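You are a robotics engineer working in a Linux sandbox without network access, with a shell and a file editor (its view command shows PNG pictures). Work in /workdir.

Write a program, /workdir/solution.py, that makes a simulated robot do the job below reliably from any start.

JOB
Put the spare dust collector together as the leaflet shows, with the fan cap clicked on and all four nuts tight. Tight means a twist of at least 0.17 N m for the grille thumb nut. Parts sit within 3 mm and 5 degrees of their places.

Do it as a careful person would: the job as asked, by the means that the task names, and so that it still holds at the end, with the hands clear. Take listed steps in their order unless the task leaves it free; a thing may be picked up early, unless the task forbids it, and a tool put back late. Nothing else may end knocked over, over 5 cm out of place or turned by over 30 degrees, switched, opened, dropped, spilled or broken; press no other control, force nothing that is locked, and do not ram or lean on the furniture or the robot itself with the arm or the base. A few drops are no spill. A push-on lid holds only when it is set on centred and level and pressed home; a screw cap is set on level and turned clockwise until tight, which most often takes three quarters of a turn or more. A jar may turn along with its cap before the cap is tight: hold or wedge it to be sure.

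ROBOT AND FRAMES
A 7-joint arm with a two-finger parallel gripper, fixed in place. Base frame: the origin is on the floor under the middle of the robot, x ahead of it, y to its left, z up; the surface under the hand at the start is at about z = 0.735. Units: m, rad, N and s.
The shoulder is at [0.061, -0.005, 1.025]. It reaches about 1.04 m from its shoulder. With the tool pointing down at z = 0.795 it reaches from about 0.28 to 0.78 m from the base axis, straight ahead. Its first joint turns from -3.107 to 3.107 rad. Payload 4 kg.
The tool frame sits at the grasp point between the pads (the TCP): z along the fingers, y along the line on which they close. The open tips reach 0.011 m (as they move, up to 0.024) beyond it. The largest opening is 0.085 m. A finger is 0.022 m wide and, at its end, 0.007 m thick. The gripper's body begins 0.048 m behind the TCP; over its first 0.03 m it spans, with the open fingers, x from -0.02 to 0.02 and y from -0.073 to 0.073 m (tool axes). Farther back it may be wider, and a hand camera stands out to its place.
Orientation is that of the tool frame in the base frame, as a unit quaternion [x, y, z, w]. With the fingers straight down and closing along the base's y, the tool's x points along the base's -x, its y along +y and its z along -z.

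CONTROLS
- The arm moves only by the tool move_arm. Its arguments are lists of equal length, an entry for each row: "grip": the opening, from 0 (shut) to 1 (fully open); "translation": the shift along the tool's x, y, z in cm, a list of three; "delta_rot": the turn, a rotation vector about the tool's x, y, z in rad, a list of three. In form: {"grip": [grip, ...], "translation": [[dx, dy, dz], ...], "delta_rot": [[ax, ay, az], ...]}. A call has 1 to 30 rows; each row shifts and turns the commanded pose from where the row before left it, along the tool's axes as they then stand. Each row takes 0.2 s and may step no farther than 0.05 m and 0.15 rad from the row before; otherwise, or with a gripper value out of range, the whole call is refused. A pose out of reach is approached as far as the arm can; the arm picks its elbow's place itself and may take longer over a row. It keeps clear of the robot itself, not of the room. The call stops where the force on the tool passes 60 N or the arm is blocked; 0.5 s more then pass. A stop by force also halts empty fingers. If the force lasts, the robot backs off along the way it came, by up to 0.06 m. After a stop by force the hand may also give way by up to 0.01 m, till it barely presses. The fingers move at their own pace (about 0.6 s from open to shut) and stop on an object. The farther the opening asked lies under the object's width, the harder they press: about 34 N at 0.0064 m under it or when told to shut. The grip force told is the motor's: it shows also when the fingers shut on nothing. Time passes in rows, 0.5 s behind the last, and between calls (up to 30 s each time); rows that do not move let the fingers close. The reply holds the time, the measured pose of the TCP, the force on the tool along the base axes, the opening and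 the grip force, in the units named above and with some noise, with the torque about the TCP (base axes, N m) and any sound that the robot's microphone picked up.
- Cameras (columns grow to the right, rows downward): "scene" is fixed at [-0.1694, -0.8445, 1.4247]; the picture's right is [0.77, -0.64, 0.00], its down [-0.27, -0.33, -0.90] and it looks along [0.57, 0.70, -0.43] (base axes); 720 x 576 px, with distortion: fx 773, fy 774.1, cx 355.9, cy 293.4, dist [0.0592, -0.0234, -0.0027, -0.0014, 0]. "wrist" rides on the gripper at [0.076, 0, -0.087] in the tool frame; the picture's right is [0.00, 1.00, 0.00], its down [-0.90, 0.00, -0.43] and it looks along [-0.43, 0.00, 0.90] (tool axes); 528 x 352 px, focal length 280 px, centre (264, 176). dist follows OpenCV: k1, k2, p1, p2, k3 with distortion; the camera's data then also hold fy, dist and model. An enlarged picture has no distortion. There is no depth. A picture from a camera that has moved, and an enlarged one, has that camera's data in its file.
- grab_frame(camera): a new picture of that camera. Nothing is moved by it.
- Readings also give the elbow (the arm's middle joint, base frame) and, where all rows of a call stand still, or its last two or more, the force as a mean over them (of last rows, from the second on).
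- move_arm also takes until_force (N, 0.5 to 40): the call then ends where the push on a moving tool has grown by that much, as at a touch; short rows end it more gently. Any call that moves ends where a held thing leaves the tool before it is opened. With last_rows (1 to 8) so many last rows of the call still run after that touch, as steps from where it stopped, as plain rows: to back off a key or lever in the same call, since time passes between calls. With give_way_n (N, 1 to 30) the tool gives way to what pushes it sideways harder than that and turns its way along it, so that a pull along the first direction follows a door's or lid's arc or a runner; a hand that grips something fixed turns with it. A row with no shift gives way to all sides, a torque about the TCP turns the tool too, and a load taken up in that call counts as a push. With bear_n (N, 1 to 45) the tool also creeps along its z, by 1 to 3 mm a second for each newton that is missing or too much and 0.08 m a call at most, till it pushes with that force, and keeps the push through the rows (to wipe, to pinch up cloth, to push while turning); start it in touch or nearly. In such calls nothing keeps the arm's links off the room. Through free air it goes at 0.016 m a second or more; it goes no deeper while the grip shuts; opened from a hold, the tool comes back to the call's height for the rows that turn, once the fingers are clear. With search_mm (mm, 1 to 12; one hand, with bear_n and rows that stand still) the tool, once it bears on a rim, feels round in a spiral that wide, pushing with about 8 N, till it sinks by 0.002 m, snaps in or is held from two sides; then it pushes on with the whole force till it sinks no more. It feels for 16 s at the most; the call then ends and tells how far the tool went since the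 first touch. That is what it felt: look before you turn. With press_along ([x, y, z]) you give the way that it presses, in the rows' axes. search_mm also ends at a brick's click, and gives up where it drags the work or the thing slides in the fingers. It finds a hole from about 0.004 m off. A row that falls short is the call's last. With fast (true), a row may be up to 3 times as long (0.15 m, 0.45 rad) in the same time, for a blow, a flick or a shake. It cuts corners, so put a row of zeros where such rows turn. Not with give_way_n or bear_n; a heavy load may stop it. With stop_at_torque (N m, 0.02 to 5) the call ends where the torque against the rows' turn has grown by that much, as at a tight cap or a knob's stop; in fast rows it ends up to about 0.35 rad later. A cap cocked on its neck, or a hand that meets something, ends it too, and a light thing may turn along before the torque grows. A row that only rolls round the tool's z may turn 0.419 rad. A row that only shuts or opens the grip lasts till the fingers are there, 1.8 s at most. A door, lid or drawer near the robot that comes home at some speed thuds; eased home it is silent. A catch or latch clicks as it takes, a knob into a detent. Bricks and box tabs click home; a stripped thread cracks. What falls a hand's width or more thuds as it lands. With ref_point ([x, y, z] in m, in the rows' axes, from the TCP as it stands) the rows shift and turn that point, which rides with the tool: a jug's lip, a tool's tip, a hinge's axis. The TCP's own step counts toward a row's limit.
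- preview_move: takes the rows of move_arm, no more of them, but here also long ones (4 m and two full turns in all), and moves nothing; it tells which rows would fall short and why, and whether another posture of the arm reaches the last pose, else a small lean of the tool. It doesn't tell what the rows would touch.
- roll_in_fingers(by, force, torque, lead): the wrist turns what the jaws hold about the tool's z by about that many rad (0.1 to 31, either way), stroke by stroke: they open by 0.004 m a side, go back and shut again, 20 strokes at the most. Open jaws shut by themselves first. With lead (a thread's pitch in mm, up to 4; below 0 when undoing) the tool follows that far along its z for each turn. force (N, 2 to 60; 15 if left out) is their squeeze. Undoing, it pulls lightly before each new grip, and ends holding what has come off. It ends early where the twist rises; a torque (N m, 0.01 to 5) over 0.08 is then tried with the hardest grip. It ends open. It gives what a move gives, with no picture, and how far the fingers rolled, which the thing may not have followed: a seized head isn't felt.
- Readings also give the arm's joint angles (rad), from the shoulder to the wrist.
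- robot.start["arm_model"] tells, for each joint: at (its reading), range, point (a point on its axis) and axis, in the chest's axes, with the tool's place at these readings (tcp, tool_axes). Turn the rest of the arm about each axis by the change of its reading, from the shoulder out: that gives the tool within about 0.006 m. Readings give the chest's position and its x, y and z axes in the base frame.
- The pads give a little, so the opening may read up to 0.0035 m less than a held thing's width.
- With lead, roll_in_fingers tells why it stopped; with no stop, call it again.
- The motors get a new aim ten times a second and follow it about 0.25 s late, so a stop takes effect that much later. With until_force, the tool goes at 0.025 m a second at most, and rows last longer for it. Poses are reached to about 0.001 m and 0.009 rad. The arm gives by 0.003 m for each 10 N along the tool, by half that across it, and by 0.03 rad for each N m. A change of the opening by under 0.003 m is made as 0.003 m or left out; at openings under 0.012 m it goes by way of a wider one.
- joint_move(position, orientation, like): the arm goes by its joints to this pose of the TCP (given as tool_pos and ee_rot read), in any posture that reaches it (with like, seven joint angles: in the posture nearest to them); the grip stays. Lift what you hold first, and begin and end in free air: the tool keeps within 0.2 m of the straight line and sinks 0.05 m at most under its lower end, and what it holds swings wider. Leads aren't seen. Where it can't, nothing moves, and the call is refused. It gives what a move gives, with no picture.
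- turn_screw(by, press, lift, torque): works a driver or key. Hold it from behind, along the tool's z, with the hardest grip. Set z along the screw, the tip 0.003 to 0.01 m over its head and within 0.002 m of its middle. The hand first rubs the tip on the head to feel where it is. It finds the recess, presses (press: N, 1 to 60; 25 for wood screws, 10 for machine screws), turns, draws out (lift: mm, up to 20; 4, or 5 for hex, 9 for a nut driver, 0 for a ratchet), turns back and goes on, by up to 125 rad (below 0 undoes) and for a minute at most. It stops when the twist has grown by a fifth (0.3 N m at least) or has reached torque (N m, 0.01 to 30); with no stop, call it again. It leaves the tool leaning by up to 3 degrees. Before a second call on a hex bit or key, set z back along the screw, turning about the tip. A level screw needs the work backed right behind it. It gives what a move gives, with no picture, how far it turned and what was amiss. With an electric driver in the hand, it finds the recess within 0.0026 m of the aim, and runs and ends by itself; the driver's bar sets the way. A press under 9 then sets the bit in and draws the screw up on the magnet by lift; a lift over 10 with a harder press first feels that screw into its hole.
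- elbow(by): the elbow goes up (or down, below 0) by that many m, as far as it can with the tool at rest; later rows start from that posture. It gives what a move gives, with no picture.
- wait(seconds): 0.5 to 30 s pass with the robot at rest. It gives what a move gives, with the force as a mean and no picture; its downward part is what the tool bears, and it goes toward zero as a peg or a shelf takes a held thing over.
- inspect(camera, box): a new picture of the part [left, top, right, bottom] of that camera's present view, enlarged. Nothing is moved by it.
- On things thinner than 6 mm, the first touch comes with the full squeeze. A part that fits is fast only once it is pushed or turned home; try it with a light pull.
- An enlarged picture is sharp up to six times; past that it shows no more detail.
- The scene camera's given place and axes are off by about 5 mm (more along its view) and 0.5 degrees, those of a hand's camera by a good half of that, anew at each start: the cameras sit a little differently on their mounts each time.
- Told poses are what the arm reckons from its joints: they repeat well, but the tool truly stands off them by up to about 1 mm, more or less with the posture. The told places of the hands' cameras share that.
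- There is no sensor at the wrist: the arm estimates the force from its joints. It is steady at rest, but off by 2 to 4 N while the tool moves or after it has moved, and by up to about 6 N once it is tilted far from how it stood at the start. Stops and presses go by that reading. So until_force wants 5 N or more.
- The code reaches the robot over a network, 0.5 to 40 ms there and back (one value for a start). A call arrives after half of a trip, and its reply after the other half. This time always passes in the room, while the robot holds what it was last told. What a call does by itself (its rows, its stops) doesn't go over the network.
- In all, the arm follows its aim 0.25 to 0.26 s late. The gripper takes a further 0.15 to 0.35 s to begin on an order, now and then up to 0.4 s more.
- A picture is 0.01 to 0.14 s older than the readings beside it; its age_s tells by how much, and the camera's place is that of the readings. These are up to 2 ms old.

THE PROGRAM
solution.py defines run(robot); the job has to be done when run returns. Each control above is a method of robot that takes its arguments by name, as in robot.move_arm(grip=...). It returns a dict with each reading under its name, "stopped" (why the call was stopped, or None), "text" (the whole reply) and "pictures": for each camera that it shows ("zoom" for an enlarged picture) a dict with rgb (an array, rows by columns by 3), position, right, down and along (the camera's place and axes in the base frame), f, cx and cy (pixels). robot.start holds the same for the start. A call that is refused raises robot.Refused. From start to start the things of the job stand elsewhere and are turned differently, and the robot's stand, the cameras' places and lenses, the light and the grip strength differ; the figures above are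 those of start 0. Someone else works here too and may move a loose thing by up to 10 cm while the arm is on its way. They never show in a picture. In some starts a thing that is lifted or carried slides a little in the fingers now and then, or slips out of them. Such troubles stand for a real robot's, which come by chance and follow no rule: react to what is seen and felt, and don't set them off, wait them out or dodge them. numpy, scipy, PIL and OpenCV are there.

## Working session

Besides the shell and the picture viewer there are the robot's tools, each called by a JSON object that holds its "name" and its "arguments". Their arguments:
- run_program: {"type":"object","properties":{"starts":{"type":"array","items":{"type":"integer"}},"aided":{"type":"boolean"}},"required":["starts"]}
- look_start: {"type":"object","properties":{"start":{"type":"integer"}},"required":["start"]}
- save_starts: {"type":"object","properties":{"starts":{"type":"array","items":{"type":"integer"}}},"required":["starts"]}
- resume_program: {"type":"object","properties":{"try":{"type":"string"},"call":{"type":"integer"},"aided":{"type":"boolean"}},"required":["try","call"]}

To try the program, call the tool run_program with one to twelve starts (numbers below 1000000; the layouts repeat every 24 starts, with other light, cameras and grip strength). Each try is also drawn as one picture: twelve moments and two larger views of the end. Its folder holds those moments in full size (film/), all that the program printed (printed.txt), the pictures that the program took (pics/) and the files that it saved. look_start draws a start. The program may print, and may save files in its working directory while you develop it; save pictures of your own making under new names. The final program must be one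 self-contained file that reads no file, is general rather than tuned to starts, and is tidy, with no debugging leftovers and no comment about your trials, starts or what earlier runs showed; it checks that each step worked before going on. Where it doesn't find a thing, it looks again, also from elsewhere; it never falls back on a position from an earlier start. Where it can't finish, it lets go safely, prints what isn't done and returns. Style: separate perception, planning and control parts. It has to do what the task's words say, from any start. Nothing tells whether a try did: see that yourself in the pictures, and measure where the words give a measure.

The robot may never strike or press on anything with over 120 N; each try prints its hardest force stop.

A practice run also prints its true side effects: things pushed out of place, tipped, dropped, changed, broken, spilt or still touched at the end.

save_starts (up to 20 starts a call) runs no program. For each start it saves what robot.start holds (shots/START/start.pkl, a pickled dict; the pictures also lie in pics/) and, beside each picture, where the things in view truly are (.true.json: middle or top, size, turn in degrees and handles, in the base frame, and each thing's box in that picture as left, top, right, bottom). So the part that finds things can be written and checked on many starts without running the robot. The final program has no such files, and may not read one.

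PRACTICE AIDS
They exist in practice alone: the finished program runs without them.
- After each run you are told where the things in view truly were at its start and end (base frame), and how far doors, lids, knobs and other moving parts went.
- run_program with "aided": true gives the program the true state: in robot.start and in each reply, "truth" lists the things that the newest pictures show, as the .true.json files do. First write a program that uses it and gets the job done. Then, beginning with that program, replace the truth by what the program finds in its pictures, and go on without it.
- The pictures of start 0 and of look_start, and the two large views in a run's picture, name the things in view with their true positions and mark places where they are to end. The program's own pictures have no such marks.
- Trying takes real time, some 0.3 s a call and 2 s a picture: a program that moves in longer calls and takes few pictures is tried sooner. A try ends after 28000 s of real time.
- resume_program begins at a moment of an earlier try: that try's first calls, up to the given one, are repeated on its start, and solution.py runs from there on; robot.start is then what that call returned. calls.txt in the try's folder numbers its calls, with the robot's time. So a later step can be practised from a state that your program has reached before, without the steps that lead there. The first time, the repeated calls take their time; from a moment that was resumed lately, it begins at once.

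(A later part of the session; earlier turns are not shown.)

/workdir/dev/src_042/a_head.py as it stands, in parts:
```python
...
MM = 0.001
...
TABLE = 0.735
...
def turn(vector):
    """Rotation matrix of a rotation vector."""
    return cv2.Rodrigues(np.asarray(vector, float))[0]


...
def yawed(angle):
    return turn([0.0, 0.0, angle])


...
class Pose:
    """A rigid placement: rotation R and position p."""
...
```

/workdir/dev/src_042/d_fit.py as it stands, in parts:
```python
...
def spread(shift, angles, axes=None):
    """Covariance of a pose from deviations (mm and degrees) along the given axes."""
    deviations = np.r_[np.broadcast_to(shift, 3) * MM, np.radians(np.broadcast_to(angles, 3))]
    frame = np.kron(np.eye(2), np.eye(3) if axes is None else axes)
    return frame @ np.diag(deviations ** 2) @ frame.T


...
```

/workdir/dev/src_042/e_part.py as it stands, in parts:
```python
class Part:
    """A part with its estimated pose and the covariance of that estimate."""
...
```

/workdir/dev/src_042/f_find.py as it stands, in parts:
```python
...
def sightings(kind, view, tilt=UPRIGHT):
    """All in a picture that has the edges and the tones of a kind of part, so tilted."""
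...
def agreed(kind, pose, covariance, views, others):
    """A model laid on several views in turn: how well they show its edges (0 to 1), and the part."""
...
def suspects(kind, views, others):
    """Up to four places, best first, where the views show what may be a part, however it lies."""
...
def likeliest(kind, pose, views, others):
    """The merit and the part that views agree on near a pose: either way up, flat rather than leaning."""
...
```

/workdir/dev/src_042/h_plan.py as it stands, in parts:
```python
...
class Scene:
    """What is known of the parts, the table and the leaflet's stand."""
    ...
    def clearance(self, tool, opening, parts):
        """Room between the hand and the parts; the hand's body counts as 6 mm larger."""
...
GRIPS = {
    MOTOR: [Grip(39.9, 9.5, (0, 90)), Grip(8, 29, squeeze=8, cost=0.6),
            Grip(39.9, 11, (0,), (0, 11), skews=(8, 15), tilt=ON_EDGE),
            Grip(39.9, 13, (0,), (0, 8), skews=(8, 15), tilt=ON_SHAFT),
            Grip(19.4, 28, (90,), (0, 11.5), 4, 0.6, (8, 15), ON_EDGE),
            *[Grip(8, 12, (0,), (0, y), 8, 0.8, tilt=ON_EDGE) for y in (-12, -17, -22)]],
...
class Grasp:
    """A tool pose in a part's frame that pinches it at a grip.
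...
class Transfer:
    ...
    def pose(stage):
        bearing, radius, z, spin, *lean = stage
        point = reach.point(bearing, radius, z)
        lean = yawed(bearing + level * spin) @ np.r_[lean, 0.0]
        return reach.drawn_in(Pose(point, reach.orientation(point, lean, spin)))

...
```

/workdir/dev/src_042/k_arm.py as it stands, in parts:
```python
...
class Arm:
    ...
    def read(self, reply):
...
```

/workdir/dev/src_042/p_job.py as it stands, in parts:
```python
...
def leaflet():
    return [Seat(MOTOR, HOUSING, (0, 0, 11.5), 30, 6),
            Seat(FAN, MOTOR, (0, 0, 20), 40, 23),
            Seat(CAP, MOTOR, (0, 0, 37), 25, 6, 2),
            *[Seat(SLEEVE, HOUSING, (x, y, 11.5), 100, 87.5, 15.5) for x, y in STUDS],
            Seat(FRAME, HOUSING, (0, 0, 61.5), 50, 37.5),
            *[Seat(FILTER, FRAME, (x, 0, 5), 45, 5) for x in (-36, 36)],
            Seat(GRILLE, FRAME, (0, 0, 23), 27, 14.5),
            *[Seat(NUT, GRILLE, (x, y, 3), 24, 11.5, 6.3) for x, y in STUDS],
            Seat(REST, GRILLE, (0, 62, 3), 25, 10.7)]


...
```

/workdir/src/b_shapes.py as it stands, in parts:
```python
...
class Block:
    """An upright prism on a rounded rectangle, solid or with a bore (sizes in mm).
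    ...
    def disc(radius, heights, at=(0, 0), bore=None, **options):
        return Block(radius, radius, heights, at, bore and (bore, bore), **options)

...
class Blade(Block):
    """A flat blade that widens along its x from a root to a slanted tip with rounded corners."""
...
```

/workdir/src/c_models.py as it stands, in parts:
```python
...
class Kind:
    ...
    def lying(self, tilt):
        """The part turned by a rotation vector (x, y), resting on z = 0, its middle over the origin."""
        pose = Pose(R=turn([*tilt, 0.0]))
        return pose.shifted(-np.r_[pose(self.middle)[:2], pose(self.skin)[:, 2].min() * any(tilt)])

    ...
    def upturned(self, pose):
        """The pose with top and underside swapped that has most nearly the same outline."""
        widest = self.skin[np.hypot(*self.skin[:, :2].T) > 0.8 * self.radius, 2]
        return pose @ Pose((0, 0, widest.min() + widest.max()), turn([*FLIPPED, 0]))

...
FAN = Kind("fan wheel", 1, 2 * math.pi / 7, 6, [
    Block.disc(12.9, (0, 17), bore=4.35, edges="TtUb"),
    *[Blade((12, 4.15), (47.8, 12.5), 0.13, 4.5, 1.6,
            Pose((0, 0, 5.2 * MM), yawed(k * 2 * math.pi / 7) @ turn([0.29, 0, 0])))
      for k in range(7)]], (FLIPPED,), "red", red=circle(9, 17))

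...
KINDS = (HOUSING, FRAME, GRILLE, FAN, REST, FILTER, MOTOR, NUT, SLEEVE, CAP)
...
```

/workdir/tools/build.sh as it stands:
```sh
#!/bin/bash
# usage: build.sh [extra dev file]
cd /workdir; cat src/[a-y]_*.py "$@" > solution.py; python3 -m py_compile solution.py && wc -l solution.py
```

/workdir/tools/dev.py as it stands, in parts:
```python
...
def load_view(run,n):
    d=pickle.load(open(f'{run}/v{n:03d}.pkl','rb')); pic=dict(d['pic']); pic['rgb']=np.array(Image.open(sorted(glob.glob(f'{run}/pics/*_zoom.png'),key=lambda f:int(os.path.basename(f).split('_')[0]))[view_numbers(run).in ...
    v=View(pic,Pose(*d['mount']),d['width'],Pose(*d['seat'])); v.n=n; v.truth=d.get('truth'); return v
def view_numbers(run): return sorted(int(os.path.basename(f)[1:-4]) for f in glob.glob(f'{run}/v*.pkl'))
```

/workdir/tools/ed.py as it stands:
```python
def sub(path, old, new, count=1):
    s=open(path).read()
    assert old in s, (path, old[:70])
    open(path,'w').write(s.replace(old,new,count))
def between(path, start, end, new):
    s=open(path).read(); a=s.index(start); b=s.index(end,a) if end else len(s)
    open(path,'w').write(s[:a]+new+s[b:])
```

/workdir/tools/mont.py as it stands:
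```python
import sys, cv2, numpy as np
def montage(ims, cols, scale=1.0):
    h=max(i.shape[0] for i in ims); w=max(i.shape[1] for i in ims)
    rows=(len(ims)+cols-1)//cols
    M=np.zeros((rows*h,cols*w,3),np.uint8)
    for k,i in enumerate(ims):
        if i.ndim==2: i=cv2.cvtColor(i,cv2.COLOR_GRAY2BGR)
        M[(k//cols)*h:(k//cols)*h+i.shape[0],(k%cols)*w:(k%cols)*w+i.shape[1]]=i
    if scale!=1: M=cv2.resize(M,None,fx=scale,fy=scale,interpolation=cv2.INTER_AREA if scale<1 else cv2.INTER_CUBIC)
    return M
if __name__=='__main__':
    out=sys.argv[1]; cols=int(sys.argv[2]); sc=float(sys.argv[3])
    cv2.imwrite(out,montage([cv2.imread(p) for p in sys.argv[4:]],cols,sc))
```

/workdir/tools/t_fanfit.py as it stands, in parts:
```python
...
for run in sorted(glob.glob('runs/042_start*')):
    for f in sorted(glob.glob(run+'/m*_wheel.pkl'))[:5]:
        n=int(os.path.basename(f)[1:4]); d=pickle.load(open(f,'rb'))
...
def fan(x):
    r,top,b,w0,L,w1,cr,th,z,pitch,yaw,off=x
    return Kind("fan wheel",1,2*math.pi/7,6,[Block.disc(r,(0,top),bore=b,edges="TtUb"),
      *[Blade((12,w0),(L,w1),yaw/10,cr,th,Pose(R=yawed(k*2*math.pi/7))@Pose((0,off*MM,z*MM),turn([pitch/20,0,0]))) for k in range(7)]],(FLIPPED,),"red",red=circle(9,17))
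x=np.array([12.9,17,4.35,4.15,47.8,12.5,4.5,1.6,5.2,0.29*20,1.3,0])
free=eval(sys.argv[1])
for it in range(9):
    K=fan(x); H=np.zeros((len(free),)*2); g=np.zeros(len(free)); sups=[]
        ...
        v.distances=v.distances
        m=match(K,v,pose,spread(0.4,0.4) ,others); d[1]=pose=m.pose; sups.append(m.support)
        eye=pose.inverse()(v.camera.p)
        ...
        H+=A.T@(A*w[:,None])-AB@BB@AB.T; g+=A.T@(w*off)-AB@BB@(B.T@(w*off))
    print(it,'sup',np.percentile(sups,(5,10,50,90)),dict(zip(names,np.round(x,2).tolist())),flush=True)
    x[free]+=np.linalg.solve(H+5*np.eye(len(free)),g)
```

```bash
cd /workdir && python3 - <<'EOF'
import json,glob
for f in sorted(glob.glob('shots/*/pics/*scene*.true.json'))[:8]:
    d=json.load(open(f)); L=d if isinstance(d,list) else d.get('things',d)
    print([ (t['size'],t['foot_top_z'],t['tilt']) for t in L if t['name']=='fan wheel'])
EOF
python3 - <<'EOF'
exec(open('/workdir/tools/ed.py').read())
p='/workdir/tools/t_fanfit.py'
sub(p,"for f in sorted(glob.glob(run+'/m*_wheel.pkl'))[:5]:","if len(glob.glob(run+'/m*_wheel.pkl'))==5:\n      for f in sorted(glob.glob(run+'/m*_wheel.pkl'))[:5]:")
sub(p,"flush=True)","'z',np.mean(np.array([d[1].p[2]-TABLE for d in data]).reshape(-1,5),0)*1000,np.std(np.array([d[1].p[2]-TABLE for d in data]).reshape(-1,5),0)*1000,flush=True)")
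sub(p,"free=eval","x[4]=float(sys.argv[2]); x[7]=1.0; x[6]=5.3; x[10]=1.05; x[11]=0.3\nfree=eval")
sub(p,"spread(0.4,0.4)","spread(1.5,0.8)"); sub(p,"range(9)","range(7)")
EOF
export OMP_NUM_THREADS=1 OPENBLAS_NUM_THREADS=1; (timeout 550 python3 tools/t_fanfit.py '[0,2,3,5,6,8,9,10,11]' 48.2 > /tmp/f1.txt 2>&1 &) ; timeout 550 python3 tools/t_fanfit.py '[0,2,3,5,6,8,9,10,11]' 47.8 > /tmp/f2.txt 2>&1; sleep 15; tail -n2 /tmp/f1.txt /tmp/f2.txt
```

```text
[([0.096, 0.096, 0.017], [0.739, 0.756], 0)]
[([0.096, 0.096, 0.017], [0.739, 0.756], 0)]
[([0.096, 0.096, 0.017], [0.739, 0.756], 0)]
[([0.096, 0.096, 0.017], [0.739, 0.756], 0)]
[([0.096, 0.096, 0.017], [0.739, 0.756], 0)]
[([0.096, 0.096, 0.017], [0.739, 0.756], 0)]
[([0.096, 0.096, 0.017], [0.739, 0.756], 0)]
[([0.096, 0.096, 0.017], [0.739, 0.756], 0)]
==> /tmp/f1.txt <==
5 sup [0.84 0.86 0.92 0.95] {'r': 12.87, 'top': 17.0, 'b': 4.5, 'w0': 4.18, 'L': 48.2, 'w1': 12.67, 'cr': 5.34, 'th': 1.0, 'z': 5.51, 'pitch': 5.97, 'yaw': 1.04, 'off': 0.44} z [  3.38   3.4   23.62 111.08  30.3 ] [0.78 0.25 0.43 1.74 0.4 ]
6 sup [0.84 0.86 0.92 0.95] {'r': 12.88, 'top': 17.0, 'b': 4.5, 'w0': 4.18, 'L': 48.2, 'w1': 12.67, 'cr': 5.35, 'th': 1.0, 'z': 5.52, 'pitch': 5.99, 'yaw': 1.04, 'off': 0.43} z [  3.38   3.4   23.62 111.08  30.29] [0.78 0.25 0.43 1.74 0.4 ]

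==> /tmp/f2.txt <==
5 sup [0.84 0.86 0.92 0.95] {'r': 12.77, 'top': 17.0, 'b': 4.46, 'w0': 4.17, 'L': 47.8, 'w1': 12.56, 'cr': 5.3, 'th': 1.0, 'z': 5.6, 'pitch': 5.97, 'yaw': 1.04, 'off': 0.43} z [  4.72   4.32  24.54 112.01  31.72] [0.77 0.25 0.45 1.71 0.4 ]
6 sup [0.84 0.86 0.92 0.95] {'r': 12.77, 'top': 17.0, 'b': 4.46, 'w0': 4.17, 'L': 47.8, 'w1': 12.57, 'cr': 5.3, 'th': 1.0, 'z': 5.61, 'pitch': 5.99, 'yaw': 1.04, 'off': 0.43} z [  4.71   4.32  24.54 112.    31.71] [0.77 0.25 0.45 1.71 0.41]
```

```bash
cd /workdir && python3 - <<'EOF'
exec(open('tools/ed.py').read())
sub('src/c_models.py','''    Block.disc(12.9, (0, 17), bore=4.35, edges="TtUb"),
    *[Blade((12, 4.15), (47.8, 12.5), 0.13, 4.5, 1.6,
            Pose((0, 0, 5.2 * MM), yawed(k * 2 * math.pi / 7) @ turn([0.29, 0, 0])))
''','''    Block.disc(12.83, (0, 17), bore=4.48, edges="TtUb"),
    *[Blade((12, 4.18), (48, 12.6), 0.104, 5.3, 1.0,
            Pose(R=yawed(k * 2 * math.pi / 7)) @ Pose((0, 0.43 * MM, 5.55 * MM), turn([0.3, 0, 0])))
''')
EOF
cat > /tmp/fl.py <<'EOF'
import sys,glob
for f in sorted(glob.glob(sys.argv[1]+'/[a-y]_*.py')): exec(compile(open(f).read(),f,'exec'))
np.set_printoptions(suppress=True,linewidth=200,precision=2)
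sc=Scene()
for g in GRIPS[FAN]:
    part=Part(FAN,Pose((0.5,0,TABLE))@FAN.lying(g.tilt),None)
    for pitch in (0,15,30,40,48,55,62):
        c=[sc.clearance(part.pose@G.tool,G.opening,[part])*1000 for G in [Grasp(FAN,g,d,math.radians(pitch)) for d in g.across]]
        print(g.tilt,pitch,np.sort(c)[[0,3,6,9,11]])
print(FAN.radius,FAN.step,FAN.half)
EOF
python3 /tmp/fl.py dev/src_042; python3 /tmp/fl.py src; ls tools; ls runs/042_start406/ | grep -E "loc|lik"; grep -n -i "fan" runs/042_start406/log.txt | cut -c1-200 | head -60
```

```text
(0.0, 0.0) 0 [2.53 2.63 2.69 2.74 2.74]
(0.0, 0.0) 15 [2.72 3.26 4.04 5.08 5.34]
(0.0, 0.0) 30 [2.61 3.53 4.29 5.3  5.77]
(0.0, 0.0) 40 [2.68 2.93 3.53 4.53 4.94]
(0.0, 0.0) 48 [2.34 3.1  3.36 4.1  4.35]
(0.0, 0.0) 55 [2.23 2.96 3.27 4.02 4.26]
(0.0, 0.0) 62 [2.11 2.82 3.11 3.92 4.21]
(3.141592653589793, 0.0) 0 [-0.23 -0.16 -0.16 -0.16 -0.16]
(3.141592653589793, 0.0) 15 [-0.12  0.48  1.52  2.3   2.56]
(3.141592653589793, 0.0) 30 [-0.17  0.76  1.51  2.76  3.25]
(3.141592653589793, 0.0) 40 [0.02 0.35 1.   2.   2.49]
(3.141592653589793, 0.0) 48 [-0.39  0.32  0.58  1.57  2.06]
(3.141592653589793, 0.0) 55 [-0.35  0.18  0.5   1.48  1.98]
(3.141592653589793, 0.0) 62 [-0.44  0.04  0.4   1.39  2.13]
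0.04813540423059514 0.0024765527168049244 [0.05 0.05]
(0.0, 0.0) 0 [2.45 2.57 2.62 2.63 2.63]
(0.0, 0.0) 15 [2.59 3.3  4.1  5.13 5.44]
(0.0, 0.0) 30 [2.47 3.59 4.36 5.4  5.66]
(0.0, 0.0) 40 [2.45 2.93 3.59 4.61 4.87]
(0.0, 0.0) 48 [2.24 3.14 3.29 3.94 4.43]
(0.0, 0.0) 55 [2.13 3.   3.26 3.94 4.35]
(0.0, 0.0) 62 [2.   2.86 3.12 3.94 4.25]
(3.141592653589793, 0.0) 0 [0.21 0.33 0.36 0.43 0.43]
(3.141592653589793, 0.0) 15 [0.43 0.94 2.01 2.84 3.09]
(3.141592653589793, 0.0) 30 [0.27 1.23 2.01 3.3  3.76]
(3.141592653589793, 0.0) 40 [0.47 0.83 1.38 2.52 2.96]
(3.141592653589793, 0.0) 48 [0.1  0.79 1.06 2.08 2.59]
(3.141592653589793, 0.0) 55 [-0.05  0.65  0.97  2.    2.51]
(3.141592653589793, 0.0) 62 [-0.13  0.51  0.88  1.9   2.52]
0.04905766799707958 0.002539557580841148 [0.05 0.05]
build.sh
cal19.npy
dev.py
dims.json
ed.py
fitdims.py
log.sh
mont.py
show.py
t_96.py
t_cal.py
t_close.py
t_closefit.py
t_crook.py
t_dbg.py
t_det.py
t_fanfit.py
t_inside.py
t_lay.py
t_loc.py
t_loc0.py
t_map.py
t_margin.py
t_mc.py
t_mount.py
t_neg.py
t_ov.py
t_plan.py
t_right.py
t_rim.py
t_rim2.py
t_show.py
t_stuck.py
t_sus.py
t_top.py
t_wall.py
t_why.py
lik105.pkl
lik127.pkl
lik152.pkl
loc097.pkl
loc121.pkl
loc146.pkl
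28:#78 t153 r299   match v78 fan wheel: sup 0.78 share 0.99 d [0.26 0.77 0.69] [-0.08  0.6  -0.2 ] surprise 0.5 [679.6 479.0 5.1 y11.9 t0.2]
29:#81 t156 r302   match v81 fan wheel: sup 0.73 share 0.76 d [0.65 0.34 0.18] [ 0.25 -0.09  0.05] surprise 3.0 [680.2 479.3 5.2 y11.9 t0.3]
30:#83 t159 r305 take fan wheel from tilt 0 pitch 15 skew 0 at [0. 0.] cost 0.39 w 25.9 ff 21.1 in-hand offset [-1.21 -0.32 -0.55] [-0.    0.01  0.  ] q [ 0.68  1.26 -0.    0.57  0.07  1.06 -0.23]
31:#85 t160 r306   match v85 fan wheel: sup 0.65 share 0.67 d [-0.26 -0.26 -2.09] [-0.07 -0.38  0.1 ] surprise 3.8 [679.4 478.6 22.8 y12.1 t0.4]
32:#87 t164 r312   match v87 fan wheel: sup 0.60 share 0.65 d [1.06 0.33 2.6 ] [ 0.07  1.47 -0.03] surprise 5.4 [542.5 245.6 113.4 y2.3 t1.8]
33:#87 t164 r312   match v87 fan wheel: sup 0.60 share 0.65 d [0.01 0.01 0.19] [-0.39  1.2  -0.07] surprise 2.1 [541.5 245.3 111.0 y2.3 t1.6]
36:#90 t166 r314 install SETBACK the fan wheel was stopped on its way
39:#103 t189 r344 examine 0.00 fan wheel mid [542.03 242.54  39.96] y3 t0 
40:#109 t194 r349 examine 0.68 fan wheel mid [538.75 281.05  38.94] y161 t29 
41:#109 t194 r349 trace True 1 fan wheel near [541.74 244.96 854.29] 
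42:#112 t201 r357   match v112 fan wheel: sup 0.65 share 0.47 d [-0.1   0.32 -0.39] [ 0.06  0.63 -0.22] surprise 2.6 [537.8 277.4 31.1 y161.4 t28.9]
43:#113 t202 r358 take fan wheel from tilt 29 pitch 15 skew 0 at [0. 0.] cost 0.39 w 25.9 ff 18.8 in-hand offset [-0.    0.17  0.38] [0.05 0.   0.  ] q [ 0.59  0.96 -0.12  1.19  0.3   1.18  0.45]
44:#115 t204 r361   match v115 fan wheel: sup 0.68 share 0.51 d [-0.68 -3.   -3.39] [-0.77  0.14 -0.03] surprise 8.1 [536.9 273.6 47.6 y161.5 t29.6]
49:#131 t228 r389 examine 0.67 fan wheel mid [533.97 278.45  34.71] y-151 t23 
50:#131 t228 r389 trace True 0 fan wheel near [537.   278.25 866.6 ] 
51:#134 t239 r398   match v134 fan wheel: sup 0.60 share 0.86 d [ 0.17 -0.18  0.74] [-0.49 -0.27 -0.32] surprise 2.4 [535.6 275.2 27.7 y-150.9 t23.5]
52:#135 t240 r399 take fan wheel from tilt 23 pitch -28 skew 0 at [0. 0.] cost 1.47 w 25.9 ff 17.3 in-hand offset [0.   0.02 0.13] [-0.01  0.    0.  ] q [ 0.69  0.79  0.32  1.59 -0.46  0.74 -1.44]
53:#137 t242 r401   match v137 fan wheel: sup 0.67 share 0.85 d [-0.   -0.51  1.04] [-0.4  -0.16 -0.76] surprise 2.6 [535.3 274.9 48.1 y-151.3 t23.5]
54:#139 t248 r408   match v139 fan wheel: sup 0.62 share 0.85 d [-0.9  -0.96 -0.74] [ 0.17 -0.16 -0.14] surprise 3.2 [323.7 271.8 29.4 y-30.2 t0.3]
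57:#156 t273 r433 examine 0.76 fan wheel mid [324.36 271.79   9.08] y21 t0 
58:#156 t273 r433 trace True 0 fan wheel near [324.91 272.65 744.01] 
60:#158 t281 r438   match v158 fan wheel: sup 0.67 share 0.96 d [0.4  0.44 0.7 ] [ 0.11  0.03 -0.02] surprise 0.3 [324.8 272.2 1.3 y21.5 t0.1]
61:#161 t285 r441   match v161 fan wheel: sup 0.70 share 0.82 d [-0.24  0.17 -0.65] [-0.04 -0.05 -0.02] surprise 2.1 [324.5 272.4 0.6 y21.4 t0.1]
62:#162 t286 r442 take fan wheel from tilt 0 pitch 0 skew 0 at [0. 0.] cost 0.00 w 25.9 ff 20.7 in-hand offset [ 0.   -0.03 -0.63] [0.07 0.   0.  ] q [ 0.57  0.66 -0.31  2.07  0.43  0.47  0.74]
63:#164 t287 r444   match v164 fan wheel: sup 0.65 share 0.73 d [ 0.33 -0.56 -2.46] [0.02 0.11 0.01] surprise 4.9 [325.4 271.7 18.7 y21.5 t0.2]
64:#166 t291 r448   match v166 fan wheel: sup 0.62 share 0.72 d [-0.09 -0.18 -0.1 ] [-0.06  0.35 -0.1 ] surprise 0.9 [542.1 241.2 111.4 y-48.4 t0.5]
69:#175 t300 r458   match v175 fan wheel: sup 0.71 share 0.92 d [ 0.12 -0.02 -1.83] [-0.22 -0.05  0.07] surprise 0.8 [542.1 244.5 29.7 y-48.7 t0.2]
70:#175 t300 r458 install DONE fan wheel [542.3 244.8 30.6 y2.6 t0.1] 
71:#177 t304 r462   match v177 fan cap: sup 0.92 share 1.00 d [-0.27  0.75  0.2 ] [ 0.34 -0.11 -0.07] surprise 0.3 [406.4 519.2 0.5 y-4.1 t0.5]
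72:#180 t309 r465   match v180 fan cap: sup 0.97 share 1.00 d [-0.03  0.43  0.48] [-0.28  0.11  0.18] surprise 1.3 [406.3 519.5 0.9 y-3.8 t0.2]
73:#181 t310 r467 take fan cap from tilt 0 pitch 0 skew 0 at [0. 0.] cost 0.00 w 18.9 ff 17.4 in-hand offset [0.29 0.51 0.14] [ 0.02 -0.01 -0.  ] q [ 0.92  1.03 -0.14  1.12  0.15  1.   -0.09]
74:#183 t311 r468   match v183 fan cap: sup 1.00 share 0.54 d [0.25 0.18 0.15] [-1.67  0.85  0.04] surprise 1.1 [406.3 519.3 21.3 y-4.0 t1.8]
75:#185 t316 r474   match v185 fan cap: sup 0.98 share 0.54 d [0.19 0.1  0.27] [-0.82  1.08  0.03] surprise 0.8 [541.8 244.2 111.0 y-27.0 t1.1]
80:#194 t324 r484   match v194 fan cap: sup 0.92 share 1.00 d [0.88 0.39 0.74] [ 0.37 -0.3  -0.01] surprise 1.0 [542.8 245.2 50.8 y-28.4 t0.4]
84:#203 t336 r497 install DONE fan cap [541.8 244.7 48.1 y1.6 t0.0] 
```

```bash
cd /workdir && cat > /tmp/lk.py <<'EOF'
exec(open('tools/dev.py').read())
KN={k.name:k for k in KINDS}
for f in sorted(glob.glob('runs/0[34]*/l[io][kc]*.pkl')):
    run=os.path.dirname(f)
    if not glob.glob(run+'/pics/*_zoom.png'): continue
    d=pickle.load(open(f,'rb'))
    if d['kind']!='fan wheel': continue
    views=[load_view(run,n) for n in d['views']]; others=[(KN[k],Pose(p,R)) for k,p,R in d['others']]
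    if 'lik' in f:
        pose=Pose(*d['pose']); m,p=likeliest(FAN,pose,views,others); m2,p2=agreed(FAN,FAN.upturned(p.pose),spread((3,3,4),(5,5,4)),views,others)
        print(f,'%.2f'%m,p.middle*1000,'tilt %.0f'%math.degrees(p.pose.tilt),'upturned %.2f'%m2)
    else: print(f,[(p.middle*1000,round(math.degrees(p.pose.tilt))) for p in suspects(FAN,views,others)])
for run in sorted(glob.glob('runs/042_start*')):
    out=[]
    for n in view_numbers(run)[6:24]:
        v=load_view(run,n); out+=[(n,round(s.merit,2),np.round(s.middle*1000).astype(int).tolist()) for s in sightings(FAN,v)]
    print(run,out)
EOF
export OMP_NUM_THREADS=1 OPENBLAS_NUM_THREADS=1; timeout 570 python3 /tmp/lk.py | cut -c1-250
```

```text
runs/038_start349/lik104.pkl 0.90 [647.77 128.65 774.41] tilt 0 upturned 0.53
runs/038_start349/lik110.pkl 0.88 [647.87 128.46 774.5 ] tilt 0 upturned 0.51
runs/038_start349/loc098.pkl [(array([647.79, 128.73, 774.68]), 1)]
runs/042_start401/lik084.pkl 0.98 [625.32 334.32 746.76] tilt 0 upturned 0.56
runs/042_start401/loc078.pkl [(array([624.99, 333.86, 747.63]), 0)]
runs/042_start406/lik105.pkl 0.84 [538.69 280.92 773.48] tilt 29 upturned 0.46
runs/042_start406/lik127.pkl 0.85 [533.98 278.36 769.49] tilt 23 upturned 0.46
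runs/042_start406/lik152.pkl 0.95 [324.35 271.79 743.23] tilt 0 upturned 0.57
runs/042_start406/loc097.pkl [(array([538.49, 280.49, 773.06]), 29)]
runs/042_start406/loc121.pkl [(array([534.  , 277.84, 769.36]), 23)]
runs/042_start406/loc146.pkl [(array([324.25, 271.88, 743.33]), 0)]
runs/042_start396 [(19, np.float64(1.18), [633, 424, 747]), (27, np.float64(1.23), [633, 424, 748]), (38, np.float64(1.24), [633, 424, 748]), (40, np.float64(1.25), [633, 424, 748])]
runs/042_start397 [(25, np.float64(1.16), [682, 380, 747]), (27, np.float64(1.25), [681, 379, 748]), (35, np.float64(1.28), [681, 380, 748]), (37, np.float64(1.26), [681, 380, 748])]
runs/042_start398 [(15, np.float64(1.24), [680, 330, 747]), (17, np.float64(1.27), [680, 331, 747]), (25, np.float64(1.28), [681, 330, 748]), (27, np.float64(1.17), [680, 331, 747]), (35, np.float64(1.29), [680, 330, 748]), (37, np.float64(1.28), [68
runs/042_start399 [(15, np.float64(1.27), [655, 393, 746]), (17, np.float64(1.25), [656, 393, 747]), (25, np.float64(1.26), [656, 396, 748]), (35, np.float64(1.27), [658, 396, 748]), (37, np.float64(1.26), [657, 394, 748])]
runs/042_start400 [(21, np.float64(1.27), [679, 479, 747]), (23, np.float64(1.27), [680, 479, 746]), (43, np.float64(1.27), [680, 478, 747]), (45, np.float64(1.18), [681, 479, 747])]
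runs/042_start401 [(16, np.float64(1.27), [679, 328, 745]), (18, np.float64(1.28), [679, 329, 746]), (26, np.float64(1.23), [680, 331, 748]), (28, np.float64(1.26), [680, 330, 747]), (36, np.float64(1.26), [680, 329, 747]), (38, np.float64(1.28), [68
runs/042_start402 [(26, np.float64(1.18), [681, 372, 748]), (28, np.float64(1.25), [682, 373, 747]), (37, np.float64(1.28), [682, 372, 749]), (39, np.float64(1.25), [682, 371, 749])]
runs/042_start403 [(26, np.float64(1.24), [641, 286, 748]), (28, np.float64(1.27), [640, 286, 748]), (36, np.float64(1.28), [639, 287, 748]), (38, np.float64(1.24), [641, 287, 749])]
runs/042_start404 [(22, np.float64(1.14), [650, 582, 748]), (24, np.float64(1.2), [649, 582, 748]), (43, np.float64(1.1), [651, 581, 747]), (45, np.float64(1.2), [649, 580, 749])]
runs/042_start405 [(15, np.float64(1.14), [681, 329, 747]), (17, np.float64(1.14), [680, 329, 747]), (25, np.float64(1.14), [680, 327, 747]), (27, np.float64(1.21), [681, 328, 748]), (35, np.float64(1.22), [681, 328, 749]), (37, np.float64(1.2), [681
runs/042_start406 [(22, np.float64(1.24), [679, 479, 747]), (24, np.float64(1.23), [679, 479, 747]), (45, np.float64(1.23), [679, 478, 748])]
runs/042_start407 [(16, np.float64(1.17), [681, 330, 747]), (18, np.float64(1.21), [680, 329, 749]), (26, np.float64(1.23), [679, 329, 749]), (28, np.float64(1.16), [679, 328, 747]), (36, np.float64(1.22), [680, 328, 749]), (38, np.float64(1.21), [68
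```

```bash
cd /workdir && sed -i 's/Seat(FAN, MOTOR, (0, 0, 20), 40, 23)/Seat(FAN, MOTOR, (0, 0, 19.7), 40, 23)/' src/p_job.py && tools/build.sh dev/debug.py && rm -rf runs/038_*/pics
```

```text
2488 solution.py
```

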